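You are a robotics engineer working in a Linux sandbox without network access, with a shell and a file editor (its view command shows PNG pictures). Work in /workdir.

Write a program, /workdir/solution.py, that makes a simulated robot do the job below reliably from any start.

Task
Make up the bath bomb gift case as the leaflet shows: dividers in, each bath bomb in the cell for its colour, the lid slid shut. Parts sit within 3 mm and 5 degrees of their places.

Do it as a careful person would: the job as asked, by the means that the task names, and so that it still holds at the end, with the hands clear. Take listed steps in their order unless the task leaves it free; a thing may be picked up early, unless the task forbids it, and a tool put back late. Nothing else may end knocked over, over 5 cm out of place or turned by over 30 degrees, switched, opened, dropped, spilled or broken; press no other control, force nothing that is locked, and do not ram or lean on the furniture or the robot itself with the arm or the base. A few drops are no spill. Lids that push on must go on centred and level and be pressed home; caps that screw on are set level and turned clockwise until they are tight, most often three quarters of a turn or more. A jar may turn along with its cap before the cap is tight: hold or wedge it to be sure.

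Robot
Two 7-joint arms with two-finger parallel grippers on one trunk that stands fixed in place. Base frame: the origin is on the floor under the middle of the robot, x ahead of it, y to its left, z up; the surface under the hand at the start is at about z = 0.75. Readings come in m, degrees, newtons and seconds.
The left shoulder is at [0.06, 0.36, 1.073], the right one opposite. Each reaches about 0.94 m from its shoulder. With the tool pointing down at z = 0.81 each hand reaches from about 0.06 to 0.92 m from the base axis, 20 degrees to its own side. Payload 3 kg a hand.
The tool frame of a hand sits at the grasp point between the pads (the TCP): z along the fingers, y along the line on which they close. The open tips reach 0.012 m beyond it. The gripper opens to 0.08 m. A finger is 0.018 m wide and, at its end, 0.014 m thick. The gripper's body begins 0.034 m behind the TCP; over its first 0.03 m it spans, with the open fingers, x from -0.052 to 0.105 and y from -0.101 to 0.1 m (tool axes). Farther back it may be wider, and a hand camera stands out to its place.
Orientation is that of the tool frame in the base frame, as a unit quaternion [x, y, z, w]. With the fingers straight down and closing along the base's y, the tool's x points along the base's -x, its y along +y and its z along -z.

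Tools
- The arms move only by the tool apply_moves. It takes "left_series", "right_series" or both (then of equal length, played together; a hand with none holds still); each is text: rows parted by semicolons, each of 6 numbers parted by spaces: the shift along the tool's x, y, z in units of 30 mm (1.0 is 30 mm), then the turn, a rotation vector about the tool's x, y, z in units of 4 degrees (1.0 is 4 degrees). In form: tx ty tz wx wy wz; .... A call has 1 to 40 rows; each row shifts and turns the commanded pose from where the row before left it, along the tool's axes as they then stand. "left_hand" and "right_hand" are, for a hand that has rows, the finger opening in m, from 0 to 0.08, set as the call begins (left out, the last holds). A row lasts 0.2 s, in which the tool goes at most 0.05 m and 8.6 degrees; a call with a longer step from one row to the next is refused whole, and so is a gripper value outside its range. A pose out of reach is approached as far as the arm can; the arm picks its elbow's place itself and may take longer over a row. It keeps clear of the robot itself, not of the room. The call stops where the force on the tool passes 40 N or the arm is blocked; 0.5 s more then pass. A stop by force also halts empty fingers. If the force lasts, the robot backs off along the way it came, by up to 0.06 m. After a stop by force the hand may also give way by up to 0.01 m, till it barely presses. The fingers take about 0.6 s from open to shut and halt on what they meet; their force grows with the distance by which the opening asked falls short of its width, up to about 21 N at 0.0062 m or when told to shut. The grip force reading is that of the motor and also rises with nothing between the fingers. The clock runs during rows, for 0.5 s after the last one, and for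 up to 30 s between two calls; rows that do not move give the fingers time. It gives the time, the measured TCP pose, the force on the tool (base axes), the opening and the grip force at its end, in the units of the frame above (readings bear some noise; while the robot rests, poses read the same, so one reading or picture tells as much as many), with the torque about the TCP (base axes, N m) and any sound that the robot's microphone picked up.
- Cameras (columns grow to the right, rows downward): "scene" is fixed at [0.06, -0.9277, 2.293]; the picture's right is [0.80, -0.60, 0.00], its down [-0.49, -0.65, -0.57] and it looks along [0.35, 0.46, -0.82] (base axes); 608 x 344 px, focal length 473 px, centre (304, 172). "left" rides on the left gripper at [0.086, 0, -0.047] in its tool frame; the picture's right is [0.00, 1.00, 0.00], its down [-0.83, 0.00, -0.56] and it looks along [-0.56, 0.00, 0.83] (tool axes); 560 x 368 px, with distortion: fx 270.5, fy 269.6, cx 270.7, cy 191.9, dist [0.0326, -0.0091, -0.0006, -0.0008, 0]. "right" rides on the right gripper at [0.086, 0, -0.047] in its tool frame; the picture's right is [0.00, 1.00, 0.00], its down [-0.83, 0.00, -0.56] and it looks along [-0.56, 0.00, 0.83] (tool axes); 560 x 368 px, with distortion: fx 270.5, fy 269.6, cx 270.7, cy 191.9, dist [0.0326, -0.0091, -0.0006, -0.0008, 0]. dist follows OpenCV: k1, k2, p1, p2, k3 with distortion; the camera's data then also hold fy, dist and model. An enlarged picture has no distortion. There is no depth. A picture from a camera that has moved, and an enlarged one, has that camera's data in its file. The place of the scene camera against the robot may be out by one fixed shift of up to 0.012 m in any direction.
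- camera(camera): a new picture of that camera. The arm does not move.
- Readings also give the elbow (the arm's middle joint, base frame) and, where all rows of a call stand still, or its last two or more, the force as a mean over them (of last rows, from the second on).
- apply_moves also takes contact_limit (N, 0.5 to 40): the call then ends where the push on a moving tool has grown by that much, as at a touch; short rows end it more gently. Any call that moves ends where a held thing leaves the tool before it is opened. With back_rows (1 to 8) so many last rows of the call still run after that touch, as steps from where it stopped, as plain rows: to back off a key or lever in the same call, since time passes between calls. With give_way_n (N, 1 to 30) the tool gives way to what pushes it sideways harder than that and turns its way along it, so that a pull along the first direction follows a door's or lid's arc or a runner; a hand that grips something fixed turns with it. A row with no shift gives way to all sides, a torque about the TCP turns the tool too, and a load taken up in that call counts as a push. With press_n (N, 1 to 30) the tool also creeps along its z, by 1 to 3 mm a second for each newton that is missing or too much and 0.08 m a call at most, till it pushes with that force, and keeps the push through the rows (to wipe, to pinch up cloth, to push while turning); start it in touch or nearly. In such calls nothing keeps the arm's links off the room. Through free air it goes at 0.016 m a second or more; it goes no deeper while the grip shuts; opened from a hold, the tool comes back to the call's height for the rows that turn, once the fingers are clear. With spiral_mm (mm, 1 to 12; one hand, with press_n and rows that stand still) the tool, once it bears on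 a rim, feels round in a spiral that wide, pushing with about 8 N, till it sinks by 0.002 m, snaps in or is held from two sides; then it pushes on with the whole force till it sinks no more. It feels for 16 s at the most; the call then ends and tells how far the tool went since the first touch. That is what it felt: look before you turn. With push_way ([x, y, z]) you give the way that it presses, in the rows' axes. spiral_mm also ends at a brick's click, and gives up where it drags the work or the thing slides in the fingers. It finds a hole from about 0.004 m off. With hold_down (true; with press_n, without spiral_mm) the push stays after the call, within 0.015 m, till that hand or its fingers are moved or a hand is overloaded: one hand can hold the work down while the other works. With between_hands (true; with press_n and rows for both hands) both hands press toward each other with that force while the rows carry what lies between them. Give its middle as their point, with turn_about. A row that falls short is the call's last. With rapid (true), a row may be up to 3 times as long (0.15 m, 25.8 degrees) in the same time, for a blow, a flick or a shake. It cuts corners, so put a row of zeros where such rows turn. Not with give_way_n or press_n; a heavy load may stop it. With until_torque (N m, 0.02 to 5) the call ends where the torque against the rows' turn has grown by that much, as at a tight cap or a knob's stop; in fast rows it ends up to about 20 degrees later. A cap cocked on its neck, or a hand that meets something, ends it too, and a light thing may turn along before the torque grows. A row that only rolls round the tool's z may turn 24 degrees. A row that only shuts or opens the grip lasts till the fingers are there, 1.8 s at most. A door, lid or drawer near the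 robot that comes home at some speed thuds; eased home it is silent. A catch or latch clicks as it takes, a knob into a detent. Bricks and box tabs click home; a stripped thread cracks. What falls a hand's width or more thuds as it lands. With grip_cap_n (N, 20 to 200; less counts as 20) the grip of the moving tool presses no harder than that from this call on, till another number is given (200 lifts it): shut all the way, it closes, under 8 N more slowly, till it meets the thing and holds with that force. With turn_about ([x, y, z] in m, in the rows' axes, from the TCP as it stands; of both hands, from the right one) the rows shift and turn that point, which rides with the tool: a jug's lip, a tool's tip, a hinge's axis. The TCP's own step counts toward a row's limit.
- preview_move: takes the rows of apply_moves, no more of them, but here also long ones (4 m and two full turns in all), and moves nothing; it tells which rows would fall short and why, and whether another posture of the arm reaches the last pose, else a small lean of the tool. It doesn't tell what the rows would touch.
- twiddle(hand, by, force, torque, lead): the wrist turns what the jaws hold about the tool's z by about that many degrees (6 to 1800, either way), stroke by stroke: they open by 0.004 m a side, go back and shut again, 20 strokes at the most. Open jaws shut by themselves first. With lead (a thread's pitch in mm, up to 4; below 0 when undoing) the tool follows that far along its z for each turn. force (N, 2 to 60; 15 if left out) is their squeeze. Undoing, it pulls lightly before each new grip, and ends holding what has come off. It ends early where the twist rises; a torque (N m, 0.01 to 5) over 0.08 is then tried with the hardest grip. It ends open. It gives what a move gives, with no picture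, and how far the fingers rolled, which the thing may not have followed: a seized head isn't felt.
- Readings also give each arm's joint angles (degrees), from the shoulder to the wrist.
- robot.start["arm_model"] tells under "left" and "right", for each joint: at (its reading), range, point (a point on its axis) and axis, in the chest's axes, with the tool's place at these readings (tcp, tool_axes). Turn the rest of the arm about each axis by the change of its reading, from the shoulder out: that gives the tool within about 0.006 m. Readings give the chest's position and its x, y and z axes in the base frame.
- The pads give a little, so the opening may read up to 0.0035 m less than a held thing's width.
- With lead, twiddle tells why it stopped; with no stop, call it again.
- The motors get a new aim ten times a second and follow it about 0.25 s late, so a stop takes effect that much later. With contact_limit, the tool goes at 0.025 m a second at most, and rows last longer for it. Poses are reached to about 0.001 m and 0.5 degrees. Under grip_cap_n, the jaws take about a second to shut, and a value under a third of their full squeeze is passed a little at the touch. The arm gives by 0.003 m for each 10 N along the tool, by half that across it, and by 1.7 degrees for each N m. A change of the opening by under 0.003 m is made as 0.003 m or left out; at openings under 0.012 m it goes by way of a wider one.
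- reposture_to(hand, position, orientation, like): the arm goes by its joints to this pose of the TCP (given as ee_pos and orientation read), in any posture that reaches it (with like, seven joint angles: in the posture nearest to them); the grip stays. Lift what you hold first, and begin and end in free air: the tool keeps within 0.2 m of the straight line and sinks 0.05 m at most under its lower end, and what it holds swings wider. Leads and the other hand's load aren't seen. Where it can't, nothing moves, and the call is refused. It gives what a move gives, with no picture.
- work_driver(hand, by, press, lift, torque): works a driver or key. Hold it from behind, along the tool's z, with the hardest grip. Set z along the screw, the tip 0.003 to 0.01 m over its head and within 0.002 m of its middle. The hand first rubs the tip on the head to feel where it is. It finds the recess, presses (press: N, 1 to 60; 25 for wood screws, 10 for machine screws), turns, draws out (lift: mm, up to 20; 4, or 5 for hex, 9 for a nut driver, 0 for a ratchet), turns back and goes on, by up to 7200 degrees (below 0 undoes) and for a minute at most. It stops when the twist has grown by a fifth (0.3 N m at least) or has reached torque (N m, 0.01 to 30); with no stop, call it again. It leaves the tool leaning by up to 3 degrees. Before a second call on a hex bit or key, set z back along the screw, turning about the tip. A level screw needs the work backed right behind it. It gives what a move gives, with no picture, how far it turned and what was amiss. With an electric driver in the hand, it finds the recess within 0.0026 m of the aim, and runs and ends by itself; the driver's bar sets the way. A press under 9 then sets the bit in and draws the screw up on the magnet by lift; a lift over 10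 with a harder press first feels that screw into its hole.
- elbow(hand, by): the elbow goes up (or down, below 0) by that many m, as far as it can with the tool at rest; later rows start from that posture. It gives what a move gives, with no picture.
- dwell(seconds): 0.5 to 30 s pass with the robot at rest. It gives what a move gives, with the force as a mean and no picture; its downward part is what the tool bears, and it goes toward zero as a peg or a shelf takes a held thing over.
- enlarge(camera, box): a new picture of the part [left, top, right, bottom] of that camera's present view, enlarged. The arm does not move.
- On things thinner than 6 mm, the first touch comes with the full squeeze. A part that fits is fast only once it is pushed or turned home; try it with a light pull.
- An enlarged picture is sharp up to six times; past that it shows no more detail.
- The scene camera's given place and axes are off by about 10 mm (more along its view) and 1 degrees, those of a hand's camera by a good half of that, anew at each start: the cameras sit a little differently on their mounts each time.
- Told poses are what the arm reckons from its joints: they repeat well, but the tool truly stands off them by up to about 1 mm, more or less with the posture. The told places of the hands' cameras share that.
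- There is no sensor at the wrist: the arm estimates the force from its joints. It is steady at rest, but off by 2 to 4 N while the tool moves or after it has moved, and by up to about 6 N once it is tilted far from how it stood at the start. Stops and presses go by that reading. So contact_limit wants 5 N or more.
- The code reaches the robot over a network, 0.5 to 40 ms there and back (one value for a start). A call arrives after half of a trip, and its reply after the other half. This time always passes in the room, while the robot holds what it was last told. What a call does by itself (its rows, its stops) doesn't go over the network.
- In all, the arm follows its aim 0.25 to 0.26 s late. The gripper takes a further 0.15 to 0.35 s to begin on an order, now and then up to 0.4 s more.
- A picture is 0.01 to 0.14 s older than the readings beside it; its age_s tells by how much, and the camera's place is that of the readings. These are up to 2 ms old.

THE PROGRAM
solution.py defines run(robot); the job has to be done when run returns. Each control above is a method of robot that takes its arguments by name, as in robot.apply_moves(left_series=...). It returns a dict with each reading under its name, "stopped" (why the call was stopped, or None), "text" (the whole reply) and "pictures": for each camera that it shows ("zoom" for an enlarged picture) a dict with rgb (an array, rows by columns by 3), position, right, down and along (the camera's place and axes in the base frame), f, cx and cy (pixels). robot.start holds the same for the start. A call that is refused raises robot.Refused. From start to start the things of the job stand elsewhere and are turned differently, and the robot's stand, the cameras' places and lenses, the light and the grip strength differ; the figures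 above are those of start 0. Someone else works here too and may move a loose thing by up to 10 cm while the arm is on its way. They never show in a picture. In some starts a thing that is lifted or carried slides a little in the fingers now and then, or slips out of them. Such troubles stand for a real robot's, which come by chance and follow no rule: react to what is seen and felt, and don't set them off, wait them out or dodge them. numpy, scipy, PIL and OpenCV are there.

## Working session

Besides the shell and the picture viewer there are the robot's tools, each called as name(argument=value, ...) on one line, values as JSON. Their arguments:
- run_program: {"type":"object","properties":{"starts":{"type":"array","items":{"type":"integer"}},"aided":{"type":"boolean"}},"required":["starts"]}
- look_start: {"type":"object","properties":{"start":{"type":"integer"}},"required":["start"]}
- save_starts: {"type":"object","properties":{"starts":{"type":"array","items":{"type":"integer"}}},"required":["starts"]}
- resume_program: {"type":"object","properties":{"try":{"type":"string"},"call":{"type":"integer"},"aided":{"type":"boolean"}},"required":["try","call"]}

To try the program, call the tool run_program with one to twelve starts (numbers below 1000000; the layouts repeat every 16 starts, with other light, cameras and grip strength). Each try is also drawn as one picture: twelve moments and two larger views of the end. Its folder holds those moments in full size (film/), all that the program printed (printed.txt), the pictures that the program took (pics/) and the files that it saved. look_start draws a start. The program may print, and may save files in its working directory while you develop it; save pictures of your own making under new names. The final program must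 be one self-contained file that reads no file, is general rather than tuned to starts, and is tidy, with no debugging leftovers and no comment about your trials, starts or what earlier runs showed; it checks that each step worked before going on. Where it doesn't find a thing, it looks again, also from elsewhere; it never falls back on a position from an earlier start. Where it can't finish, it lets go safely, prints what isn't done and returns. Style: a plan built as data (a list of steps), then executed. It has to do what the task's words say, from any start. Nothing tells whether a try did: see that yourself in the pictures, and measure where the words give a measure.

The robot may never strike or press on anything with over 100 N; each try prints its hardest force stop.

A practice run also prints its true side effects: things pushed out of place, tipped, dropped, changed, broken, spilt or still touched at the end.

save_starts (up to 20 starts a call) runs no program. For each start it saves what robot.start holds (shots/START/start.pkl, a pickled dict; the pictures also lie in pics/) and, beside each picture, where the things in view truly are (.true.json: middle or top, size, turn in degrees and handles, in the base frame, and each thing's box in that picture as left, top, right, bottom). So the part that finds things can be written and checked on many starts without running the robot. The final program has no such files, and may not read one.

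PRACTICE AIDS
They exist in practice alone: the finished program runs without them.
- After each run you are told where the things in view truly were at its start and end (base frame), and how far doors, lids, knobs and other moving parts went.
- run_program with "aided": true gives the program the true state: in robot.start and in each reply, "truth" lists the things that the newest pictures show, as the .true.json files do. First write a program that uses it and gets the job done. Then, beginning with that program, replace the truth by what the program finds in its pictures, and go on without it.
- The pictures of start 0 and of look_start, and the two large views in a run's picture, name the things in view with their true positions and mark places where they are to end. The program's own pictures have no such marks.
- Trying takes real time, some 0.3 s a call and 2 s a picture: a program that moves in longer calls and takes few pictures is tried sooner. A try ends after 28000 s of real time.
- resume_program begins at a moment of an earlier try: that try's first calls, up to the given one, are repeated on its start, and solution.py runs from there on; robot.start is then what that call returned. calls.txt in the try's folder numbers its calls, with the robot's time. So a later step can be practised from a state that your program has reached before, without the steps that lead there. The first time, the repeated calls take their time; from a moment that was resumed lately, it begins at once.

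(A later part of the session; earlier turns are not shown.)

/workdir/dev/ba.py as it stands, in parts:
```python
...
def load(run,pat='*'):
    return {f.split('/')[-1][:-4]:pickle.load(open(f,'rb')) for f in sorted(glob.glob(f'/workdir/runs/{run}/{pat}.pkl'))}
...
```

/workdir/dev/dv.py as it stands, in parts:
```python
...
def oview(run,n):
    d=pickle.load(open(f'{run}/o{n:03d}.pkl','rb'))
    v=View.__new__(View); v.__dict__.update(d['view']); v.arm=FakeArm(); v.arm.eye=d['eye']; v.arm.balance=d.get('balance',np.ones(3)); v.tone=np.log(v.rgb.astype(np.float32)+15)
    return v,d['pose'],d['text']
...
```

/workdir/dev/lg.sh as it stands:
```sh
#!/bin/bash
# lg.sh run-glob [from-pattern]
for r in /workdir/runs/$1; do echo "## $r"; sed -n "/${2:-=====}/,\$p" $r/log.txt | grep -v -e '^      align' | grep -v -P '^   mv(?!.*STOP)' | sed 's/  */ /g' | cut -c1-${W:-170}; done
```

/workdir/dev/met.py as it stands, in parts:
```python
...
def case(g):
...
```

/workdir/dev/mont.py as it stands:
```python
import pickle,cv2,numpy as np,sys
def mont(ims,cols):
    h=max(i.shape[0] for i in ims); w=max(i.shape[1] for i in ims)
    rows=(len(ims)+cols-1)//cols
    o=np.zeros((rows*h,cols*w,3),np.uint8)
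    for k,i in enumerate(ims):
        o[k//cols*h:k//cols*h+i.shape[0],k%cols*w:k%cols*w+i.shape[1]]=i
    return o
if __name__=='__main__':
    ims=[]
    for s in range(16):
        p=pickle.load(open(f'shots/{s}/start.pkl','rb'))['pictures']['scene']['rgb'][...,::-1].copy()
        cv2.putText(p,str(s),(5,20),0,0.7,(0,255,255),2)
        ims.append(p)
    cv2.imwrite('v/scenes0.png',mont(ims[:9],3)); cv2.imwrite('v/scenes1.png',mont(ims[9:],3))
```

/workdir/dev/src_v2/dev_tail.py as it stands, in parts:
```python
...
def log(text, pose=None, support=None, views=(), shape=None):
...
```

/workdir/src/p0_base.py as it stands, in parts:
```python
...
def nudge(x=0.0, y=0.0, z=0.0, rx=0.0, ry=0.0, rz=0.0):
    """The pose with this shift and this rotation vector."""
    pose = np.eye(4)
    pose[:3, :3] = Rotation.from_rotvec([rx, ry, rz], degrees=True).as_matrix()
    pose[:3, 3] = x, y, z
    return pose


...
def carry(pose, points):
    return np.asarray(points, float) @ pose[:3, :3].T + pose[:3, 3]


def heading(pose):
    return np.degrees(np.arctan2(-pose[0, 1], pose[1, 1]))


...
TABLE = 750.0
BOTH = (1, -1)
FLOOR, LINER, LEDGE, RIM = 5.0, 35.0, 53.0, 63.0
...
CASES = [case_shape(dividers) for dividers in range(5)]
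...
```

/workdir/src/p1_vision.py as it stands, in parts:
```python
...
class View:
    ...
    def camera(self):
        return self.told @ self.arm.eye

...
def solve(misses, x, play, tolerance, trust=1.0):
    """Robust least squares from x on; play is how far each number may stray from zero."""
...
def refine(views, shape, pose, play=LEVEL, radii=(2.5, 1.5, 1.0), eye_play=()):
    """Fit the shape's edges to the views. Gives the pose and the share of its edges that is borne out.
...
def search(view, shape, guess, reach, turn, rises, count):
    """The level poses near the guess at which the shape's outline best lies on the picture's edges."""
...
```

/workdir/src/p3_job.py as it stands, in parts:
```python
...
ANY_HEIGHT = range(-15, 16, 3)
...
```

```bash
cd /workdir; cat dev/dv.py; ls dev shots | head -80; python3 - <<'E'
import pickle,glob
for f in sorted(glob.glob('shots/*/start.pkl'))[:8]:
    s=pickle.load(open(f,'rb'))
    p=s['pictures']['left']
    print(f,{k:(v if k!='rgb' else v.shape) for k,v in p.items() if k in('f','fy','cx','cy','dist','rgb','model')})
E
cat runs/025_start16/pics/*zoom*.json | head -60; ls runs/025_start16/pics | head
```

```text
import sys,glob,pickle,time,json
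sys.path.insert(0,'/workdir/dev')
from mont import mont
for f in ('p0_base','p1_vision'): exec(open(f'/workdir/src/{f}.py').read())
np.set_printoptions(suppress=True,linewidth=200,precision=2)
class FakeArm:
    def __init__(s,opening=80): s.eye=np.eye(4); s.opening=opening; s.mount=nudge(86, 0, -47.5) @ nudge(ry=-34.2) @ nudge(rz=90)
RUNS=sorted(glob.glob('/workdir/runs/01[01]_start*'),key=lambda r:int(r.split('start')[1]))
def getview(run,name,arm): return View(pickle.load(open(f'{run}/{name}.pkl','rb'))['pic'],arm)
def truth(run,name):
    T=[t for t in pickle.load(open(run+'/truth.pkl','rb')).values() if name in t['name']]
    return sorted(T,key=lambda t:t['centre'][0])
def tpose(t,z): return nudge(t['centre'][0]*1e3,t['centre'][1]*1e3,z,rz=t['yaw']+90)
def overlay(view,items,label='',S=1):
    im=cv2.resize(view.rgb[...,::-1].copy(),None,fx=S,fy=S,interpolation=cv2.INTER_CUBIC)
    for shape,pose in items:
        w,hit,n,sc,ok=view.edges(shape,pose,1.0)
        u=view.project(carry(pose,shape.points[w]))[0]
        good=(ok>0.5)&(norm(u-hit,axis=1)<np.maximum(0.6*sc,0.8))
        for p,g in zip(np.round((u+.5)*S-.5).astype(int),good):
            im[max(p[1],0):p[1]+1+(int(S>1)),max(p[0],0):p[0]+1+(int(S>1))]=(0,255,0) if g else (255,0,255)
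    im=im[::-1,::-1].copy(); cv2.putText(im,label,(4,14),0,0.45,(0,255,255),1); return im
def oview(run,n):
    d=pickle.load(open(f'{run}/o{n:03d}.pkl','rb'))
    v=View.__new__(View); v.__dict__.update(d['view']); v.arm=FakeArm(); v.arm.eye=d['eye']; v.arm.balance=d.get('balance',np.ones(3)); v.tone=np.log(v.rgb.astype(np.float32)+15)
    return v,d['pose'],d['text']
def ortho(v,pose,f,us,vs):
    U,V=np.meshgrid(us,vs); P=carry(pose,f(U,V)); px=v.project(P)[0].astype(np.float32)
    return cv2.remap(v.rgb[...,::-1].copy(),px,None,cv2.INTER_CUBIC)
def pview(run,name,eye=None,balance=(1,1,1),opening=80):
    d=json.load(open(f'{run}/pics/{name}.json')); d['rgb']=cv2.imread(f'{run}/pics/{name}.png')[...,::-1].copy()
    a=FakeArm(opening); a.balance=np.array(balance,float)
    if eye is not None: a.eye=eye
    return View(d,a)
dev:
ba.py
build.sh
cal16.pkl
dv.py
ed.py
ends.py
ex1.py
ex2.py
ex3.py
ex4.py
ex5.py
ex6.py
kin.py
lg.sh
lib0.py
m.py
met.py
met1.pkl
met1.py
met2.py
mont.py
resume.py
src_v1
src_v2
t1.py
t10.py
t2.py
t3.py
t4.py
t5.py
t6.py
t7.py
t8.py
t9.py
t_cell.py
t_cell2.py
t_lid.py
t_lid2.py
t_tray.py
t_tray2.py
x1.py
x2.py
x3.py
xr.py

shots:
0
1
10
1010
11
12
13
14
15
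16
18
2
24
26
3
4
42
5
500003
6
7
8
9
shots/0/start.pkl {'f': 270.5, 'cx': 270.7, 'cy': 191.9, 'fy': 269.6, 'dist': array([ 0.0326, -0.0091, -0.0006, -0.0008,  0.    ]), 'model': 'radial', 'rgb': (368, 560, 3)}
shots/1/start.pkl {'f': 270.5, 'cx': 270.7, 'cy': 191.9, 'fy': 269.6, 'dist': array([ 0.0326, -0.0091, -0.0006, -0.0008,  0.    ]), 'model': 'radial', 'rgb': (368, 560, 3)}
shots/10/start.pkl {'f': 270.5, 'cx': 270.7, 'cy': 191.9, 'fy': 269.6, 'dist': array([ 0.0326, -0.0091, -0.0006, -0.0008,  0.    ]), 'model': 'radial', 'rgb': (368, 560, 3)}
shots/1010/start.pkl {'f': 270.5, 'cx': 270.7, 'cy': 191.9, 'fy': 269.6, 'dist': array([ 0.0326, -0.0091, -0.0006, -0.0008,  0.    ]), 'model': 'radial', 'rgb': (368, 560, 3)}
shots/11/start.pkl {'f': 270.5, 'cx': 270.7, 'cy': 191.9, 'fy': 269.6, 'dist': array([ 0.0326, -0.0091, -0.0006, -0.0008,  0.    ]), 'model': 'radial', 'rgb': (368, 560, 3)}
shots/12/start.pkl {'f': 270.5, 'cx': 270.7, 'cy': 191.9, 'fy': 269.6, 'dist': array([ 0.0326, -0.0091, -0.0006, -0.0008,  0.    ]), 'model': 'radial', 'rgb': (368, 560, 3)}
shots/13/start.pkl {'f': 270.5, 'cx': 270.7, 'cy': 191.9, 'fy': 269.6, 'dist': array([ 0.0326, -0.0091, -0.0006, -0.0008,  0.    ]), 'model': 'radial', 'rgb': (368, 560, 3)}
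shots/14/start.pkl {'f': 270.5, 'cx': 270.7, 'cy': 191.9, 'fy': 269.6, 'dist': array([ 0.0326, -0.0091, -0.0006, -0.0008,  0.    ]), 'model': 'radial', 'rgb': (368, 560, 3)}
{"position": [0.4145, 0.1003, 1.1673], "right": [0.0015, 1.0, -0.0015], "down": [0.8267, -0.0004, 0.5626], "along": [0.5626, -0.0019, -0.8267], "f": 365.8, "cx": 356.9, "cy": 196.1, "age_s": 0.044}{"position": [0.5759, -0.1959, 0.9753], "right": [-0.4242, 0.9055, 0.0061], "down": [0.6085, 0.2801, 0.7424], "along": [0.6705, 0.3187, -0.6699], "f": 354.4, "cx": 249.4, "cy": 248.4, "age_s": 0.021}{"position": [0.6025, -0.02, 1.0154], "right": [0.0005, 1.0, -0.0062], "down": [0.8208, 0.003, 0.5713], "along": [0.5712, -0.0053, -0.8207], "f": 426.5, "cx": 442.1, "cy": 216.0, "age_s": 0.025}{"position": [0.6332, -0.0319, 1.0208], "right": [0.5023, 0.8645, -0.0184], "down": [0.7294, -0.4121, 0.5461], "along": [0.4645, -0.2877, -0.8375], "f": 320.6, "cx": 295.2, "cy": 224.7, "age_s": 0.025}{"position": [0.6501, 0.0202, 1.0166], "right": [0.9654, 0.2608, 0.0014], "down": [0.2128, -0.7909, 0.5738], "along": [0.1508, -0.5536, -0.819], "f": 331.6, "cx": 205.7, "cy": 232.0, "age_s": 0.017}{"position": [0.6398, -0.0158, 0.9558], "right": [0.0042, 1.0, -0.0053], "down": [0.828, -0.0005, 0.5607], "along": [0.5607, -0.0069, -0.828], "f": 353.5, "cx": 377.5, "cy": 203.4, "age_s": 0.043}{"position": [0.5469, -0.017, 0.9576], "right": [0.0006, 1.0, -0.0018], "down": [0.8277, 0.0005, 0.5613], "along": [0.5613, -0.0018, -0.8277], "f": 352.3, "cx": 376.1, "cy": 207.8, "age_s": 0.044}{"position": [0.4672, -0.0633, 0.9728], "right": [0.2599, 0.9656, -0.0002], "down": [0.6461, -0.1738, 0.7432], "along": [0.7176, -0.1934, -0.669], "f": 369.6, "cx": 308.8, "cy": 247.2, "age_s": 0.025}{"position": [0.506, -0.2068, 1.0129], "right":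 [-0.0055, 1.0, -0.0], "down": [0.8184, 0.0045, 0.5746], "along": [0.5746, 0.0031, -0.8184], "f": 426.8, "cx": 104.0, "cy": 219.1, "age_s": 0.031}{"position": [0.6012, -0.1503, 1.0525], "right": [-0.5022, 0.8647, -0.0008], "down": [0.8354, 0.4855, 0.2575], "along": [0.2231, 0.1286, -0.9663], "f": 290.3, "cx": 273.1, "cy": 203.5, "age_s": 0.029}{"position": [0.5409, -0.2307, 1.0139], "right": [-0.9058, 0.4238, -0.0002], "down": [0.3472, 0.7425, 0.5728], "along": [0.243, 0.5186, -0.8198], "f": 325.3, "cx": 347.4, "cy": 227.6, "age_s": 0.033}{"position": [0.5733, 0.16, 1.1212], "right": [-0.0019, 1.0, 0.0031], "down": [0.9281, 0.0006, 0.3722], "along": [0.3722, 0.0036, -0.9281], "f": 276.9, "cx": 273.1, "cy": 194.1, "age_s": 0.035}{"position": [0.5321, 0.1654, 1.1206], "right": [-0.0027, 1.0, 0.0023], "down": [0.9275, 0.0017, 0.3739], "along": [0.3738, 0.0032, -0.9275], "f": 372.7, "cx": 275.2, "cy": 201.1, "age_s": 0.018}{"position": [0.6624, 0.1593, 1.1207], "right": [0.0071, 1.0, 0.0019], "down": [0.9265, -0.0074, 0.3761], "along": [0.3761, -0.0009, -0.9265], "f": 277.7, "cx": 273.1, "cy": 194.6, "age_s": 0.032}{"position": [0.5331, 0.1631, 1.1204], "right": [-0.0013, 1.0, 0.0024], "down": [0.927, 0.0003, 0.3751], "along": [0.3751, 0.0027, -0.927], "f": 375.5, "cx": 277.9, "cy": 202.6, "age_s": 0.017}{"position": [0.4829, 0.1601, 1.1206], "right": [-0.0007, 1.0, -0.0068], "down": [0.928, 0.0032, 0.3727], "along": [0.3727, -0.0061, -0.9279], "f": 275.4, "cx": 268.8, "cy": 193.0, "age_s": 0.043}{"position": [0.532, 0.1665, 1.1203], "right": [-0.0007, 1.0, 0.0017], "down": [0.9272, 0.0001, 0.3744], "along": [0.3744, 0.0019, -0.9272], "f": 372.7, "cx": 276.6, "cy": 201.1, "age_s": 0.036}{"position": [0.5726, 0.2595, 1.1211], "right": [-0.0013, 1.0, 0.0005], "down": [0.927, 0.001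, 0.3752], "along": [0.3752, 0.0009, -0.927], "f": 277.7, "cx": 273.1, "cy": 194.6, "age_s": 0.029}{"position": [0.5352, 0.1669, 1.1208], "right": [0.0062, 1.0, 0.0005], "down": [0.9268, -0.006, 0.3755], "along": [0.3755, -0.0018, -0.9268], "f": 375.5, "cx": 275.8, "cy": 201.2, "age_s": 0.017}{"position": [0.5728, 0.059, 1.121], "right": [-0.0036, 1.0, 0.0025], "down": [0.9277, 0.0025, 0.3735], "along": [0.3735, 0.0036, -0.9277], "f": 276.9, "cx": 272.7, "cy": 194.1, "age_s": 0.032}{"position": [0.5352, 0.1658, 1.121], "right": [-0.0023, 1.0, -0.0007], "down": [0.9268, 0.0024, 0.3757], "along": [0.3757, 0.0002, -0.9268], "f": 372.7, "cx": 276.6, "cy": 201.1, "age_s": 0.037}{"position": [0.4146, 0.0998, 1.1672], "right": [0.0059, 1.0, 0.0024], "down": [0.8274, -0.0062, 0.5615], "along": [0.5615, -0.0013, -0.8274], "f": 361.5, "cx": 352.8, "cy": 188.8, "age_s": 0.019}{"position": [0.5722, 0.1604, 1.1201], "right": [0.0051, 1.0, -0.0051], "down": [0.9256, -0.0027, 0.3784], "along": [0.3784, -0.0067, -0.9256], "f": 277.7, "cx": 271.1, "cy": 194.6, "age_s": 0.04}{"position": [0.5333, 0.1655, 1.1209], "right": [-0.004, 1.0, -0.0008], "down": [0.9284, 0.004, 0.3716], "along": [0.3716, 0.0007, -0.9284], "f": 372.7, "cx": 274.5, "cy": 201.1, "age_s": 0.033}{"position": [0.6621, 0.1599, 1.1212], "right": [-0.0035, 1.0, -0.0007], "down": [0.9286, 0.0034, 0.3712], "along": [0.3711, 0.0006, -0.9285], "f": 276.2, "cx": 273.1, "cy": 193.5, "age_s": 0.032}{"position": [0.5328, 0.167, 1.1197], "right": [0.0034, 1.0, -0.0047], "down": [0.925, -0.0013, 0.38], "along": [0.38, -0.0056, -0.925], "f": 372.7, "cx": 274.5, "cy": 203.8, "age_s": 0.017}{"position": [0.4832, 0.1596, 1.1207], "right": [0.0023, 1.0, 0.0059], "down": [0.9289, -0.0043, 0.3705], "along": [0.3706, 0.0046, -0.9288], "f":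 276.9, "cx": 274.6, "cy": 194.1, "age_s": 0.029}{"position": [0.5319, 0.1656, 1.1208], "right": [-0.0026, 1.0, 0.0024], "down": [0.9263, 0.0014, 0.3768], "along": [0.3768, 0.0032, -0.9263], "f": 374.1, "cx": 276.6, "cy": 201.8, "age_s": 0.022}{"position": [0.6873, 0.2871, 0.9036], "right": [1.0, 0.0025, -0.0041], "down": [0.0044, -0.826, 0.5635], "along": [-0.002, -0.5635, -0.8261], "f": 318.1, "cx": 220.2, "cy": 170.4, "age_s": 0.035}{"position": [0.7397, 0.2746, 0.8493], "right": [1.0, 0.004, -0.0004], "down": [0.0036, -0.8237, 0.5671], "along": [0.0019, -0.5671, -0.8237], "f": 274.0, "cx": 270.3, "cy": 192.0, "age_s": 0.037}{"position": [0.7396, 0.2743, 0.8491], "right": [1.0, 0.0042, -0.0003], "down": [0.0037, -0.8236, 0.5672], "along": [0.0022, -0.5672, -0.8236], "f": 274.0, "cx": 270.3, "cy": 192.0, "age_s": 0.015}{"position": [0.7393, 0.274, 0.8499], "right": [1.0, 0.0043, 0.0039], "down": [0.0014, -0.8278, 0.5609], "along": [0.0057, -0.5609, -0.8278], "f": 274.0, "cx": 270.3, "cy": 192.0, "age_s": 0.045}{"position": [0.739, 0.2744, 0.8189], "right": [1.0, 0.0046, 0.0035], "down": [0.0017, -0.8281, 0.5606], "along": [0.0055, -0.5606, -0.8281], "f": 274.0, "cx": 270.3, "cy": 192.0, "age_s": 0.029}{"position": [0.6557, 0.2888, 0.9041], "right": [1.0, 0.0046, -0.0023], "down": [0.0051, -0.8248, 0.5654], "along": [0.0007, -0.5654, -0.8248], "f": 321.0, "cx": 217.0, "cy": 169.6, "age_s": 0.037}{"position": [0.7029, 0.2736, 0.8496], "right": [0.9999, 0.0128, -0.0004], "down": [0.0108, -0.8289, 0.5593], "along": [0.0068, -0.5593, -0.8289], "f": 274.0, "cx": 270.3, "cy": 192.0, "age_s": 0.038}{"position": [0.703, 0.2743, 0.8199], "right": [0.9999, 0.013, 0.0001], "down": [0.0107, -0.8288, 0.5595], "along": [0.0074, -0.5595, -0.8288], "f": 274.0, "cx": 270.3, "cy": 192.0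, "age_s": 0.022}{"position": [0.7024, 0.274, 0.9374], "right": [0.9999, 0.0131, 0.0003], "down": [0.0107, -0.8292, 0.5588], "along": [0.0076, -0.5588, -0.8293], "f": 363.7, "cx": 274.6, "cy": 133.9, "age_s": 0.016}{"position": [0.6897, -0.0091, 0.937], "right": [1.0, 0.0046, 0.0024], "down": [0.0024, -0.8249, 0.5653], "along": [0.0046, -0.5653, -0.8249], "f": 292.9, "cx": 306.5, "cy": 205.2, "age_s": 0.041}{"position": [0.6892, -0.0083, 0.8821], "right": [1.0, 0.0054, -0.0015], "down": [0.0053, -0.8311, 0.556], "along": [0.0018, -0.5561, -0.8311], "f": 274.0, "cx": 270.3, "cy": 192.0, "age_s": 0.036}{"position": [0.6891, -0.0084, 0.8818], "right": [1.0, 0.0052, -0.0016], "down": [0.0052, -0.8312, 0.5559], "along": [0.0016, -0.556, -0.8312], "f": 274.0, "cx": 270.3, "cy": 192.0, "age_s": 0.014}{"position": [0.6886, -0.0086, 0.8819], "right": [1.0, 0.0045, -0.0044], "down": [0.0061, -0.8272, 0.5619], "along": [-0.001, -0.5619, -0.8272], "f": 274.0, "cx": 270.3, "cy": 192.0, "age_s": 0.035}{"position": [0.6889, -0.0086, 0.8522], "right": [1.0, 0.004, -0.004], "down": [0.0056, -0.8247, 0.5655], "along": [-0.001, -0.5655, -0.8247], "f": 274.0, "cx": 270.3, "cy": 192.0, "age_s": 0.038}{"position": [0.6873, -0.0088, 0.8518], "right": [1.0, 0.008, 0.0009], "down": [0.0062, -0.8276, 0.5612], "along": [0.0053, -0.5613, -0.8276], "f": 274.0, "cx": 270.3, "cy": 192.0, "age_s": 0.036}{"position": [0.6874, -0.0081, 0.8517], "right": [0.9999, 0.009, 0.001], "down": [0.0069, -0.8273, 0.5617], "along": [0.0059, -0.5617, -0.8273], "f": 274.0, "cx": 270.3, "cy": 192.0, "age_s": 0.023}{"position": [0.6874, -0.0084, 0.8518], "right": [1.0, 0.0062, 0.0008], "down": [0.0046, -0.8272, 0.5618], "along": [0.004, -0.5618, -0.8272], "f": 274.0, "cx": 270.3, "cy": 192.0, "age_s": 0.021}{"position":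 [0.6877, -0.0083, 0.8518], "right": [1.0, 0.0062, 0.0009], "down": [0.0046, -0.8272, 0.5618], "along": [0.0041, -0.5618, -0.8272], "f": 274.0, "cx": 270.3, "cy": 192.0, "age_s": 0.032}{"position": [0.7032, 0.273, 0.8806], "right": [0.9999, 0.0116, -0.0027], "down": [0.0112, -0.8305, 0.557], "along": [0.0043, -0.5569, -0.8306], "f": 274.0, "cx": 270.3, "cy": 192.0, "age_s": 0.02}{"position": [0.7033, 0.2741, 0.8806], "right": [0.9999, 0.0125, -0.0034], "down": [0.0123, -0.8306, 0.5568], "along": [0.0041, -0.5569, -0.8307], "f": 274.0, "cx": 270.3, "cy": 192.0, "age_s": 0.041}{"position": [0.7027, 0.2743, 0.8805], "right": [0.9999, 0.0122, -0.0029], "down": [0.0118, -0.8305, 0.5569], "along": [0.0044, -0.5569, -0.8305], "f": 274.0, "cx": 270.3, "cy": 192.0, "age_s": 0.039}{"position": [0.416, 0.0984, 1.1683], "right": [0.0062, 1.0, 0.0056], "down": [0.8297, -0.0083, 0.5581], "along": [0.5581, 0.0012, -0.8297], "f": 361.5, "cx": 352.8, "cy": 189.5, "age_s": 0.021}{"position": [0.4984, 0.1658, 1.1205], "right": [-0.0023, 1.0, -0.0014], "down": [0.9271, 0.0026, 0.3747], "along": [0.3747, -0.0005, -0.9271], "f": 276.9, "cx": 271.6, "cy": 194.1, "age_s": 0.014}{"position": [0.4959, 0.1638, 1.1208], "right": [-0.002, 1.0, -0.0013], "down": [0.9267, 0.0024, 0.3758], "along": [0.3758, -0.0004, -0.9267], "f": 372.7, "cx": 277.3, "cy": 203.8, "age_s": 0.029}{"position": [0.6493, 0.2851, 0.9035], "right": [0.9999, 0.0083, -0.0017], "down": [0.0079, -0.827, 0.5623], "along": [0.0033, -0.5622, -0.8269], "f": 318.1, "cx": 220.2, "cy": 169.2, "age_s": 0.019}{"position": [0.7011, 0.274, 0.8494], "right": [0.9998, 0.0182, 0.0002], "down": [0.0149, -0.8268, 0.5622], "along": [0.0104, -0.5622, -0.827], "f": 274.0, "cx": 270.3, "cy": 192.0, "age_s": 0.021}{"position": [0.7014, 0.2735, 0.8198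], "right": [0.9998, 0.0172, -0.0], "down": [0.0143, -0.8264, 0.5629], "along": [0.0098, -0.5628, -0.8265], "f": 274.0, "cx": 270.3, "cy": 192.0, "age_s": 0.038}{"position": [0.7013, 0.2736, 0.9378], "right": [0.9998, 0.0182, -0.0001], "down": [0.0151, -0.8266, 0.5625], "along": [0.0102, -0.5625, -0.8268], "f": 357.2, "cx": 274.7, "cy": 138.1, "age_s": 0.031}{"position": [0.6891, -0.009, 0.9353], "right": [1.0, 0.004, 0.0005], "down": [0.003, -0.8257, 0.5641], "along": [0.0027, -0.5641, -0.8257], "f": 289.5, "cx": 303.5, "cy": 202.8, "age_s": 0.023}{"position": [0.6894, -0.0102, 0.8825], "right": [1.0, 0.0045, 0.0011], "down": [0.0032, -0.8255, 0.5644], "along": [0.0035, -0.5644, -0.8255], "f": 274.0, "cx": 270.3, "cy": 192.0, "age_s": 0.042}{"position": [0.6894, -0.0102, 0.8827], "right": [1.0, 0.0043, 0.0009], "down": [0.0032, -0.8255, 0.5644], "along": [0.0032, -0.5644, -0.8255], "f": 274.0, "cx": 270.3, "cy": 192.0, "age_s": 0.02}{"position": [0.6883, -0.0097, 0.8826], "right": [1.0, 0.0042, 0.0005], "down": [0.0032, -0.8258, 0.564], "along": [0.0027, -0.564, -0.8258], "f": 274.0, "cx": 270.3, "cy": 192.0, "age_s": 0.04}{"position": [0.689, -0.0097, 0.8526], "right": [1.0, 0.0031, 0.0011], "down": [0.002, -0.8229, 0.5681], "along": [0.0026, -0.5681, -0.8229], "f": 274.0, "cx": 270.3, "cy": 192.0, "age_s": 0.044}{"position": [0.6881, -0.0096, 0.8534], "right": [1.0, 0.0075, 0.0017], "down": [0.0053, -0.8258, 0.564], "along": [0.0057, -0.564, -0.8258], "f": 274.0, "cx": 270.3, "cy": 192.0, "age_s": 0.031}{"position": [0.688, -0.0094, 0.8529], "right": [1.0, 0.0083, -0.003], "down": [0.0085, -0.825, 0.565], "along": [0.0022, -0.565, -0.8251], "f": 274.0, "cx": 270.3, "cy": 192.0, "age_s": 0.029}{"position": [0.6881, -0.0094, 0.8528], "right": [0.9999, 0.0088, -0.003], "down":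 [0.0088, -0.8247, 0.5655], "along": [0.0024, -0.5655, -0.8247], "f": 274.0, "cx": 270.3, "cy": 192.0, "age_s": 0.026}{"position": [0.6883, -0.0092, 0.8528], "right": [1.0, 0.007, -0.0033], "down": [0.0076, -0.8244, 0.5659], "along": [0.0013, -0.5659, -0.8245], "f": 274.0, "cx": 270.3, "cy": 192.0, "age_s": 0.014}{"position": [0.6881, -0.0093, 0.8526], "right": [1.0, 0.0072, -0.0035], "down": [0.0079, -0.8242, 0.5662], "along": [0.0012, -0.5662, -0.8243], "f": 274.0, "cx": 270.3, "cy": 192.0, "age_s": 0.045}{"position": [0.6881, -0.0093, 0.8522], "right": [1.0, 0.0073, -0.0039], "down": [0.0082, -0.8241, 0.5664], "along": [0.001, -0.5664, -0.8242], "f": 274.0, "cx": 270.3, "cy": 192.0, "age_s": 0.032}{"position": [0.6882, -0.0095, 0.8523], "right": [1.0, 0.0043, -0.0035], "down": [0.0056, -0.8243, 0.5661], "along": [-0.0004, -0.5661, -0.8243], "f": 274.0, "cx": 270.3, "cy": 192.0, "age_s": 0.03}{"position": [0.6883, -0.0091, 0.8522], "right": [1.0, 0.0044, -0.0033], "down": [0.0055, -0.8243, 0.5662], "along": [-0.0002, -0.5662, -0.8243], "f": 274.0, "cx": 270.3, "cy": 192.0, "age_s": 0.028}{"position": [0.7021, 0.2734, 0.8795], "right": [0.9998, 0.0184, -0.0032], "down": [0.017, -0.8266, 0.5625], "along": [0.0077, -0.5624, -0.8268], "f": 274.0, "cx": 270.3, "cy": 192.0, "age_s": 0.032}{"position": [0.7003, 0.2739, 0.8793], "right": [0.9998, 0.0188, -0.0034], "down": [0.0174, -0.8266, 0.5626], "along": [0.0077, -0.5626, -0.8267], "f": 274.0, "cx": 270.3, "cy": 192.0, "age_s": 0.02}{"position": [0.7009, 0.2739, 0.8797], "right": [0.9998, 0.0191, -0.0033], "down": [0.0177, -0.8265, 0.5626], "along": [0.0079, -0.5625, -0.8267], "f": 274.0, "cx": 270.3, "cy": 192.0, "age_s": 0.018}{"position": [0.701, 0.2732, 0.8792], "right": [0.9998, 0.019, -0.0036], "down": [0.0177, -0.8266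, 0.5625], "along": [0.0077, -0.5624, -0.8268], "f": 274.0, "cx": 270.3, "cy": 192.0, "age_s": 0.015}{"position": [0.7, 0.2732, 0.8789], "right": [0.9998, 0.0192, -0.0035], "down": [0.0179, -0.8265, 0.5628], "along": [0.0078, -0.5627, -0.8266], "f": 274.0, "cx": 270.3, "cy": 192.0, "age_s": 0.036}{"position": [0.7009, 0.2739, 0.879], "right": [0.9998, 0.0191, -0.0034], "down": [0.0177, -0.8266, 0.5626], "along": [0.0078, -0.5625, -0.8268], "f": 274.0, "cx": 270.3, "cy": 192.0, "age_s": 0.034}{"position": [0.7009, 0.2738, 0.8791], "right": [0.9998, 0.019, -0.0034], "down": [0.0177, -0.8266, 0.5626], "along": [0.0079, -0.5625, -0.8268], "f": 274.0, "cx": 270.3, "cy": 192.0, "age_s": 0.021}{"position": [0.4134, 0.0992, 1.1663], "right": [0.0015, 1.0, 0.0039], "down": [0.8241, -0.0034, 0.5664], "along": [0.5665, 0.0023, -0.8241], "f": 361.5, "cx": 352.8, "cy": 190.8, "age_s": 0.031}{"position": [0.4973, 0.163, 1.1202], "right": [-0.0011, 1.0, -0.0025], "down": [0.9284, 0.002, 0.3716], "along": [0.3716, -0.0018, -0.9284], "f": 275.4, "cx": 272.2, "cy": 193.0, "age_s": 0.021}{"position": [0.4971, 0.1643, 1.1211], "right": [-0.0011, 1.0, -0.0026], "down": [0.9278, 0.0019, 0.3731], "along": [0.3731, -0.0019, -0.9278], "f": 374.1, "cx": 277.2, "cy": 201.8, "age_s": 0.037}{"position": [0.5876, 0.162, 1.1202], "right": [-0.0005, 1.0, 0.0056], "down": [0.9273, -0.0016, 0.3744], "along": [0.3744, 0.0054, -0.9273], "f": 277.7, "cx": 273.1, "cy": 194.6, "age_s": 0.017}{"position": [0.4945, 0.1662, 1.1225], "right": [-0.0012, 1.0, -0.0033], "down": [0.9276, 0.0024, 0.3734], "along": [0.3734, -0.0026, -0.9276], "f": 375.5, "cx": 276.6, "cy": 201.2, "age_s": 0.024}{"position": [0.4074, 0.1627, 1.1194], "right": [-0.0008, 1.0, 0.0041], "down": [0.9252, -0.0008, 0.3793], "along": [0.3793, 0.0041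, -0.9252], "f": 278.4, "cx": 272.1, "cy": 195.1, "age_s": 0.028}{"position": [0.4966, 0.1652, 1.1212], "right": [0.0019, 1.0, 0.0011], "down": [0.9291, -0.0022, 0.3698], "along": [0.3698, 0.0004, -0.9291], "f": 371.3, "cx": 280.0, "cy": 200.4, "age_s": 0.045}{"position": [0.4973, 0.2637, 1.1206], "right": [0.0028, 1.0, -0.0042], "down": [0.9255, -0.001, 0.3789], "along": [0.3789, -0.005, -0.9254], "f": 277.5, "cx": 270.7, "cy": 194.6, "age_s": 0.015}{"position": [0.4954, 0.1635, 1.1207], "right": [0.0009, 1.0, 0.0021], "down": [0.9279, -0.0016, 0.3728], "along": [0.3728, 0.0016, -0.9279], "f": 371.3, "cx": 277.9, "cy": 201.7, "age_s": 0.019}{"position": [0.4975, 0.0626, 1.1205], "right": [0.0006, 1.0, 0.0028], "down": [0.928, -0.0016, 0.3727], "along": [0.3727, 0.0023, -0.928], "f": 276.9, "cx": 273.6, "cy": 194.1, "age_s": 0.022}{"position": [0.4969, 0.1653, 1.1207], "right": [-0.0003, 1.0, -0.0042], "down": [0.9275, 0.0019, 0.3739], "along": [0.3739, -0.0038, -0.9274], "f": 372.7, "cx": 276.6, "cy": 202.4, "age_s": 0.02}{"position": [0.4142, 0.0999, 1.1675], "right": [0.0044, 1.0, -0.002], "down": [0.8257, -0.0024, 0.5641], "along": [0.5641, -0.0041, -0.8257], "f": 359.9, "cx": 351.2, "cy": 190.1, "age_s": 0.035}{"position": [0.4974, 0.1625, 1.1207], "right": [0.0008, 1.0, 0.0019], "down": [0.9293, -0.0014, 0.3694], "along": [0.3694, 0.0015, -0.9293], "f": 275.4, "cx": 273.6, "cy": 193.0, "age_s": 0.042}{"position": [0.4976, 0.1649, 1.1201], "right": [0.0, 1.0, -0.0021], "down": [0.9264, 0.0008, 0.3766], "along": [0.3766, -0.002, -0.9264], "f": 372.7, "cx": 277.3, "cy": 203.8, "age_s": 0.031}{"position": [0.5868, 0.1629, 1.121], "right": [-0.0005, 1.0, 0.0066], "down": [0.9265, -0.0021, 0.3763], "along": [0.3763, 0.0063, -0.9265], "f": 278.4, "cx": 274.1, "cy": 195.1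, "age_s": 0.019}{"position": [0.4954, 0.1644, 1.121], "right": [-0.0008, 1.0, -0.0017], "down": [0.9277, 0.0014, 0.3733], "along": [0.3733, -0.0011, -0.9277], "f": 372.7, "cx": 275.2, "cy": 201.1, "age_s": 0.036}{"position": [0.4082, 0.1628, 1.1211], "right": [-0.0008, 1.0, -0.002], "down": [0.9278, 0.0015, 0.3733], "along": [0.3733, -0.0016, -0.9278], "f": 276.9, "cx": 271.6, "cy": 194.1, "age_s": 0.016}{"position": [0.4962, 0.1652, 1.1205], "right": [-0.0002, 1.0, -0.0015], "down": [0.9283, 0.0008, 0.3718], "along": [0.3718, -0.0014, -0.9283], "f": 372.7, "cx": 277.9, "cy": 201.1, "age_s": 0.02}{"position": [0.4964, 0.2624, 1.1217], "right": [-0.0009, 1.0, 0.0054], "down": [0.9265, -0.0012, 0.3763], "along": [0.3763, 0.0054, -0.9265], "f": 278.4, "cx": 274.1, "cy": 195.1, "age_s": 0.033}{"position": [0.4977, 0.1633, 1.1212], "right": [0.0001, 1.0, 0.0064], "down": [0.9267, -0.0024, 0.3759], "along": [0.3759, 0.006, -0.9267], "f": 371.3, "cx": 279.3, "cy": 203.1, "age_s": 0.045}{"position": [0.4984, 0.0633, 1.1216], "right": [0.0005, 1.0, -0.0007], "down": [0.9283, -0.0002, 0.3718], "along": [0.3719, -0.0008, -0.9283], "f": 276.9, "cx": 273.1, "cy": 194.1, "age_s": 0.025}{"position": [0.4965, 0.165, 1.1204], "right": [-0.0002, 1.0, -0.0025], "down": [0.9281, 0.0011, 0.3724], "along": [0.3724, -0.0022, -0.9281], "f": 372.7, "cx": 276.6, "cy": 201.1, "age_s": 0.016}{"position": [0.4138, 0.0999, 1.1667], "right": [0.0012, 1.0, 0.0015], "down": [0.8244, -0.0019, 0.5662], "along": [0.5662, 0.0006, -0.8244], "f": 361.5, "cx": 352.8, "cy": 190.8, "age_s": 0.02}{"position": [0.4975, 0.1632, 1.1203], "right": [-0.0017, 1.0, -0.0029], "down": [0.9284, 0.0027, 0.3716], "along": [0.3717, -0.0019, -0.9284], "f": 275.4, "cx": 272.2, "cy": 193.0, "age_s": 0.02}{"position": [0.4974, 0.1629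, 1.121], "right": [-0.002, 1.0, -0.0027], "down": [0.9278, 0.0027, 0.3732], "along": [0.3732, -0.0017, -0.9278], "f": 372.7, "cx": 275.9, "cy": 202.4, "age_s": 0.025}{"position": [0.5872, 0.1639, 1.1204], "right": [0.0074, 1.0, -0.002], "down": [0.9271, -0.0061, 0.3747], "along": [0.3746, -0.0047, -0.9271], "f": 277.7, "cx": 272.6, "cy": 194.6, "age_s": 0.039}{"position": [0.4942, 0.1637, 1.121], "right": [-0.0024, 1.0, 0.0063], "down": [0.9263, -0.0, 0.3768], "along": [0.3768, 0.0068, -0.9263], "f": 374.1, "cx": 279.3, "cy": 203.1, "age_s": 0.02}{"position": [0.4078, 0.1627, 1.1204], "right": [-0.0022, 1.0, -0.0019], "down": [0.9275, 0.0027, 0.374], "along": [0.374, -0.001, -0.9275], "f": 276.9, "cx": 271.1, "cy": 194.1, "age_s": 0.046}{"position": [0.4935, 0.1654, 1.1212], "right": [-0.0017, 1.0, -0.0016], "down": [0.928, 0.0022, 0.3725], "along": [0.3726, -0.0008, -0.9281], "f": 372.7, "cx": 277.9, "cy": 202.4, "age_s": 0.02}{"position": [0.4969, 0.2632, 1.1212], "right": [0.0065, 1.0, 0.0017], "down": [0.9257, -0.0066, 0.3783], "along": [0.3783, -0.0008, -0.9257], "f": 279.1, "cx": 272.6, "cy": 195.7, "age_s": 0.031}{"position": [0.4977, 0.1644, 1.1208], "right": [-0.0032, 1.0, -0.0025], "down": [0.928, 0.004, 0.3726], "along": [0.3726, -0.0012, -0.928], "f": 372.7, "cx": 276.6, "cy": 202.4, "age_s": 0.015}{"position": [0.4972, 0.0625, 1.1201], "right": [-0.0036, 1.0, 0.0027], "down": [0.9288, 0.0023, 0.3707], "along": [0.3707, 0.0039, -0.9288], "f": 275.4, "cx": 273.1, "cy": 193.0, "age_s": 0.018}{"position": [0.4974, 0.1657, 1.1206], "right": [0.0018, 1.0, -0.0006], "down": [0.9274, -0.0014, 0.3742], "along": [0.3742, -0.0012, -0.9274], "f": 372.7, "cx": 277.9, "cy": 202.4, "age_s": 0.016}000_left.json
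000_left.png
000_right.json
000_right.png
000_scene.json
000_scene.png
003_zoom.json
003_zoom.png
006_zoom.json
006_zoom.png
```

```bash
cd /workdir; W=130 dev/lg.sh '025_*23' 'find the case' | head -48; W=130 dev/lg.sh '025_*31' 'fit the near long' | head -40
```

```text
## /workdir/runs/025_start23
===== find the case
find_case [730.44 70.85 744.52] yaw 15.66 sup 0.87 #001
===== calibrate the left camera
cal [730.71 72.53 744.52] yaw 15.70 sup 0.89 #002
cal [730.34 69.47 742.84] yaw 15.77 sup 0.95 #003
cal [726.99 68.07 741.43] yaw 15.71 sup 0.90 #004
cal [725.42 63.84 743.16] yaw 15.74 sup 0.93 #005
calibrated left eye [ 1.27 2.33 -10.23 0.44 -0.28 0.21] miss 0.3 [723.84 69.29 751.43] yaw 15.41 sup 0.92 
===== bring the case within reach
see_case [723.86 68.96 751.53] yaw 15.35 sup 0.94 #006
see_case [655.94 68.78 751.61] yaw 0.16 sup 0.94 #007
===== calibrate the right camera
cal [657.68 74.21 749.99] yaw 0.18 sup 0.90 #008
cal [655.3 75.2 751.2] yaw 0.25 sup 0.94 #009
cal [652.55 73.43 750.04] yaw -0.14 sup 0.88 #010
cal [649.37 70.3 749.37] yaw 0.04 sup 0.91 #011
calibrated right eye [-3.24 -0.86 1.1 -0.1 -0.82 -0.06] miss 0.8 [656.2 67. 749.08] yaw -0.32 sup 0.85 
===== find the tray
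tray [684.48 346.99 750. ] yaw 2.67 sup 0.75 #012
tray [684.51 347.72 750.01] yaw 2.87 sup 0.94 #013
===== fit the far long divider
divider [-1.4 -0.2 0. -0. 0. 0.1] [739.09 350.29 786.03] yaw 2.98 sup 0.82 #014
 TRUTH in hand long divider [-20.0, -1.0, 2.0] 0
divider [ 0.8 -0.6 0.1 -0. 0. 0.2] [704.93 349.89 786.09] yaw 3.13 sup 0.87 #015
held [-0.24 0.42 0.01 -0.02 -0.29 -0.02] [704.24 349.88 904.06] yaw 3.23 sup 0.81 #016
see_case [656.79 68.44 748.47] yaw 0.17 sup 0.70 #017
see_case [656.72 68.72 749.88] yaw 0.11 sup 0.70 #018
 mv l t=111.5 n=10 [686. 89.2 800.3] yaw -90.2 F [-0.1, 0.4, -0.1] open 3.6 27.1 STOP stopped in row 6 (left hand): the force on t
STUCK the divider met something on its way down
===== fit the far long divider
 TRUTH in hand long divider [-20.0, -0.0, 3.0] 2
find_case [656.36 70.24 751.7 ] yaw 0.35 sup 0.90 #019
tray [650.25 347.95 749.99] yaw 3.31 sup 0.71 #020
tray [650.55 347.37 750.01] yaw 3.18 sup 0.95 #021
divider [-0.4 -0.8 0.2 -0. 0. 0.1] [706.13 349.62 786.18] yaw 3.24 sup 0.85 #022
 TRUTH in hand long divider [-21.0, 0.0, 2.0] 0
held [-0.26 0.03 0.3 0.09 -0.08 -0.03] [705.86 349.32 903.89] yaw 3.21 sup 0.82 #023
see_case [655.73 70.13 751.71] yaw 0.40 sup 0.88 #024
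see_case [655.52 70.25 751.51] yaw 0.33 sup 0.94 #025
see_case [655.96 70.27 751.65] yaw 0.32 sup 0.86 #026
in case [0.9 0.2] [684.15 70.71 789.2 ] yaw 0.42 sup 0.76 #027
===== fit the near long divider
divider [ 0.7 -0.7 0. -0. -0. -0. ] [734.75 351.38 786.02] yaw 3.21 sup 0.83 #028
held [-0.13 0.42 0.15 -0.23 -0.36 0.12] [734.87 351.71 904.17] yaw 3.19 sup 0.83 #029
see_case [655.69 70.08 751.39] yaw 0.41 sup 0.99 #030
see_case [655.77 70.31 751.38] yaw 0.42 sup 0.98 #031
see_case [656.23 69.86 751.44] yaw 0.30 sup 0.95 #032
## /workdir/runs/025_start31
===== fit the near long divider
divider [ 1.1 -2.4 0.3 -0. 0. 0.1] [737.04 196.89 786.23] yaw 3.67 sup 0.78 #021
 TRUTH in hand long divider [-21.0, -0.0, 15.0] 8
held [-0.21 0.34 0.03 -0.11 -0.24 -0.12] [736.71 196.61 904.55] yaw 3.58 sup 0.74 #022
STUCK the load slid in the fingers
===== fit the near long divider
 mv l t=128.6 n=13 [735.6 217.9 782.8] yaw -86.4 F [0.4, -0.2, -0.7] open 3.3 30.1 STOP stopped in row 12 (left hand): the force o
find_case [676.19 -94.77 753.3 ] yaw 0.29 sup 0.99 #023
tray [654.72 191.34 749.98] yaw 3.61 sup 0.97 #024
tray [654.56 194.04 749.97] yaw 3.59 sup 0.91 #025
divider [ 0. -3.3 0.3 -0. 0. 0. ] [738.61 196.02 786.23] yaw 3.63 sup 0.78 #026
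 TRUTH in hand long divider [-22.0, 0.0, 2.0] 0
held [-0.76 -0.84 0.41 -0.04 -0.01 -0.48] [738.63 195.44 904.53] yaw 3.72 sup 0.76 #027
see_case [674.37 -95.59 750.19] yaw 0.40 sup 0.85 #028
see_case [673.08 -95.09 749.93] yaw 0.42 sup 0.92 #029
 mv l t=171.3 n=10 [644.9 -73.6 798.6] yaw -89.0 F [0.7, 0.8, 0.7] open 3.7 29.7 STOP stopped in row 7 (left hand): the force on t
STUCK the divider met something on its way down
===== fit the near long divider
 TRUTH in hand long divider [-21.0, 0.0, 3.0] 3
find_case [675.77 -94.66 752.42] yaw 0.30 sup 0.99 #030
tray [658.3 194.99 749.98] yaw 3.70 sup 0.98 #031
tray [656.28 193.57 749.99] yaw 3.56 sup 0.81 #032
divider [-0.2 -4.5 0.3 -0. 0. 0.3] [740.14 194.28 786.31] yaw 3.89 sup 0.81 #033
 TRUTH in hand long divider [-21.0, -0.0, 2.0] 0
held [-0.04 -0.07 0.67 -0.14 -0.14 -0.01] [740.1 194.69 904.22] yaw 4.12 sup 0.80 #034
see_case [674.19 -94.94 750.08] yaw -0.09 sup 0.82 #035
see_case [673.07 -94.58 749.82] yaw 0.35 sup 0.93 #036
 mv l t=236.1 n=10 [644.8 -74.1 802.7] yaw -89.7 F [0.6, 0.0, -0.4] open 3.7 30.3 STOP stopped in row 5 (left hand): the force on 
STUCK the divider met something on its way down
===== fit the near long divider
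find_case [675.26 -94.45 753. ] yaw 0.19 sup 0.99 #037
tray [657.76 193.25 750. ] yaw 4.45 sup 0.83 #038
tray [656.32 193.79 749.99] yaw 3.59 sup 0.93 #039
divider [-0.3 -5.2 0.2 -0. 0. 0.2] [740.19 193.87 786.26] yaw 3.81 sup 0.78 #040
held [-0.27 0.4 0.05 -0.21 -0.1 -0.09] [739.95 194.58 904.1 ] yaw 4.03 sup 0.80 #041
 TRUTH in hand long divider [-19.0, -1.0, 2.0] 1
see_case [674.04 -94.35 750.12] yaw 0.25 sup 0.88 #042
see_case [672.92 -94.59 749.91] yaw 0.30 sup 0.94 #043
 mv l t=289.8 n=10 [644.7 -74.3 803.4] yaw -89.7 F [-0.6, 1.4, 0.2] open 3.7 30.1 STOP stopped in row 5 (left hand): the force on 
```

```bash
cd /workdir; cat > dev/t_cal.py <<'E'
exec(open('/workdir/dev/dv.py').read())
import re,os
from multiprocessing import Pool
EYE_PLAY=(12,12,12,1,1,1); ANY_HEIGHT=range(-15,16,3)
def index(run):
    out=[]; step=''
    for l in open(run+'/log.txt'):
        if l.startswith('====='): step=l[6:].strip()
        m=re.search(r'#(\d\d\d)',l)
        if m: out.append((step,l.split()[0],int(m.group(1))))
    return out
def cal(views,poses,case,zplay):
    arm=views[0].arm
    for v in views: v.arm=arm
    arm.eye=np.eye(4)
    corners=box_corners(np.eye(4),90,100,(LEDGE,))
    seen=[carry(inv(v.camera)@p,corners) for v,p in zip(views,poses)]
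    def misses(x):
        placed=carry(case@nudge(*x[:6]),corners)
        return np.ravel([carry(v.told@nudge(*x[6:]),p)-placed for v,p in zip(views,seen)])
    play=(50,50,zplay,0.05,0.05,10); x=np.zeros(12)
    for t in (100,3,1): x=solve(misses,x,play+EYE_PLAY,t)
    arm.eye=nudge(*x[6:]); first=(case@nudge(*x[:6]),arm.eye)
    c,s=refine(views,CASES[0],case@nudge(*x[:6]),play,(1.5,1,1),EYE_PLAY)
    return first,(c,arm.eye),s,abs(misses(x)).max()
def box_corners(pose,x,y,heights): return carry(pose,[(s*x,t*y,z) for s in BOTH for t in BOTH for z in heights])
def job(run):
    cv2.setNumThreads(1)
    ix=index(run); res={}
    for side in ('left','right'):
        ns=[n for st,k,n in ix if st=='calibrate the %s camera'%side and k=='cal'][-4:]
        if len(ns)<4: return run,None
        V=[oview(run,n) for n in ns]
        p=V[0][1]; case=nudge(*p[:2,3],TABLE,rz=heading(p))
        for zp in (3,0.02):
            res[side,zp]=cal([v[0] for v in V],[v[1] for v in V],case,zp)
    # later left views of the empty case
    ns=[n for st,k,n in ix if st=='fit the far long divider' and k=='see_case'][:2]
    for zp in (3,0.02):
      for stage in (0,1):
        out=[]
        for n in ns:
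            v,p,_=oview(run,n); old=v.camera; v.arm.eye=res['left',zp][stage][1]
            v.blockers=v.blockers[:3]
            g=v.camera@inv(old)@p
            out.append(refine([v],CASES[0],g,(30,30,30,0.1,0.1,10)))
        res['later',zp,stage]=out
    return run,res
if __name__=='__main__':
    runs=[r for r in sorted(glob.glob('/workdir/runs/0[12]*')) if os.path.exists(r+'/log.txt') and int(r.split('/')[-1][:3])>=16]
    R=dict(r for r in Pool(os.cpu_count()).map(job,runs) if r[1])
    pickle.dump(R,open('/workdir/dev/calstudy.pkl','wb'))
    print(len(R))
E
nproc; time python3 dev/t_cal.py; cat > dev/t_cal2.py <<'E'
exec(open('/workdir/dev/dv.py').read())
R=pickle.load(open('/workdir/dev/calstudy.pkl','rb'))
for zp in (3,0.02):
  for stage in (0,1):
    by={}; dz=[]; dlr=[]; sup=[]
    for run,res in R.items():
        L=int(run.split('start')[1])%16
        c=res['left',zp][stage][0]; by.setdefault(L,[]).append(np.r_[c[:3,3],heading(c)])
        r=res['right',zp][stage][0]
        for p,s in res['later',zp,stage][-1:]:
            dz.append(p[2,3]-750); dlr.append(np.r_[p[:3,3]-r[:3,3],heading(p)-heading(r)]); sup.append(s)
    dev=np.concatenate([np.array(v)-np.median(v,axis=0) for v in by.values() if len(v)>1])
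    dev=dev[abs(dev).max(1)<8]; dlr=np.array(dlr); dlr=dlr[abs(dlr).max(1)<8]
    print(zp,stage,'layout scatter',dev.std(0),'max',abs(dev).max(0),'later z',np.round([np.mean(dz),np.std(dz),abs(np.array(dz)).max()],2))
    print('    left-right',dlr.mean(0),dlr.std(0),abs(dlr).max(0),'sup',np.mean(sup).round(3),np.min(sup).round(2))
E
python3 dev/t_cal2.py
```

```text
2
41
3 0 layout scatter [0.36 0.52 0.28 0.06] max [1.65 1.84 0.81 0.19] later z [0.24 0.56 2.01]
    left-right [ 0.18  0.16  0.11 -0.01] [0.68 0.72 0.79 0.15] [2.17 2.3  1.91 0.27] sup 0.938 0.8
3 1 layout scatter [0.4  0.67 0.66 0.11] max [1.7  2.48 2.55 0.36] later z [0.26 1.01 3.48]
    left-right [ 0.21  0.16  0.1  -0.03] [0.68 0.84 1.37 0.22] [2.19 2.2  3.86 0.48] sup 0.938 0.81
0.02 0 layout scatter [0.36 0.52 0.   0.06] max [1.68 1.96 0.   0.17] later z [-0.02  0.23  0.54]
    left-right [ 0.2   0.19 -0.02  0.02] [0.69 0.69 0.23 0.14] [2.17 2.24 0.54 0.31] sup 0.938 0.8
0.02 1 layout scatter [0.42 0.69 0.   0.12] max [1.92 2.64 0.   0.32] later z [-0.06  0.27  0.74]
    left-right [ 0.24  0.21 -0.06  0.01] [0.72 0.78 0.27 0.22] [2.2  2.17 0.74 0.56] sup 0.937 0.8
real	0m24.184s
user	0m42.318s
sys	0m2.884s
```

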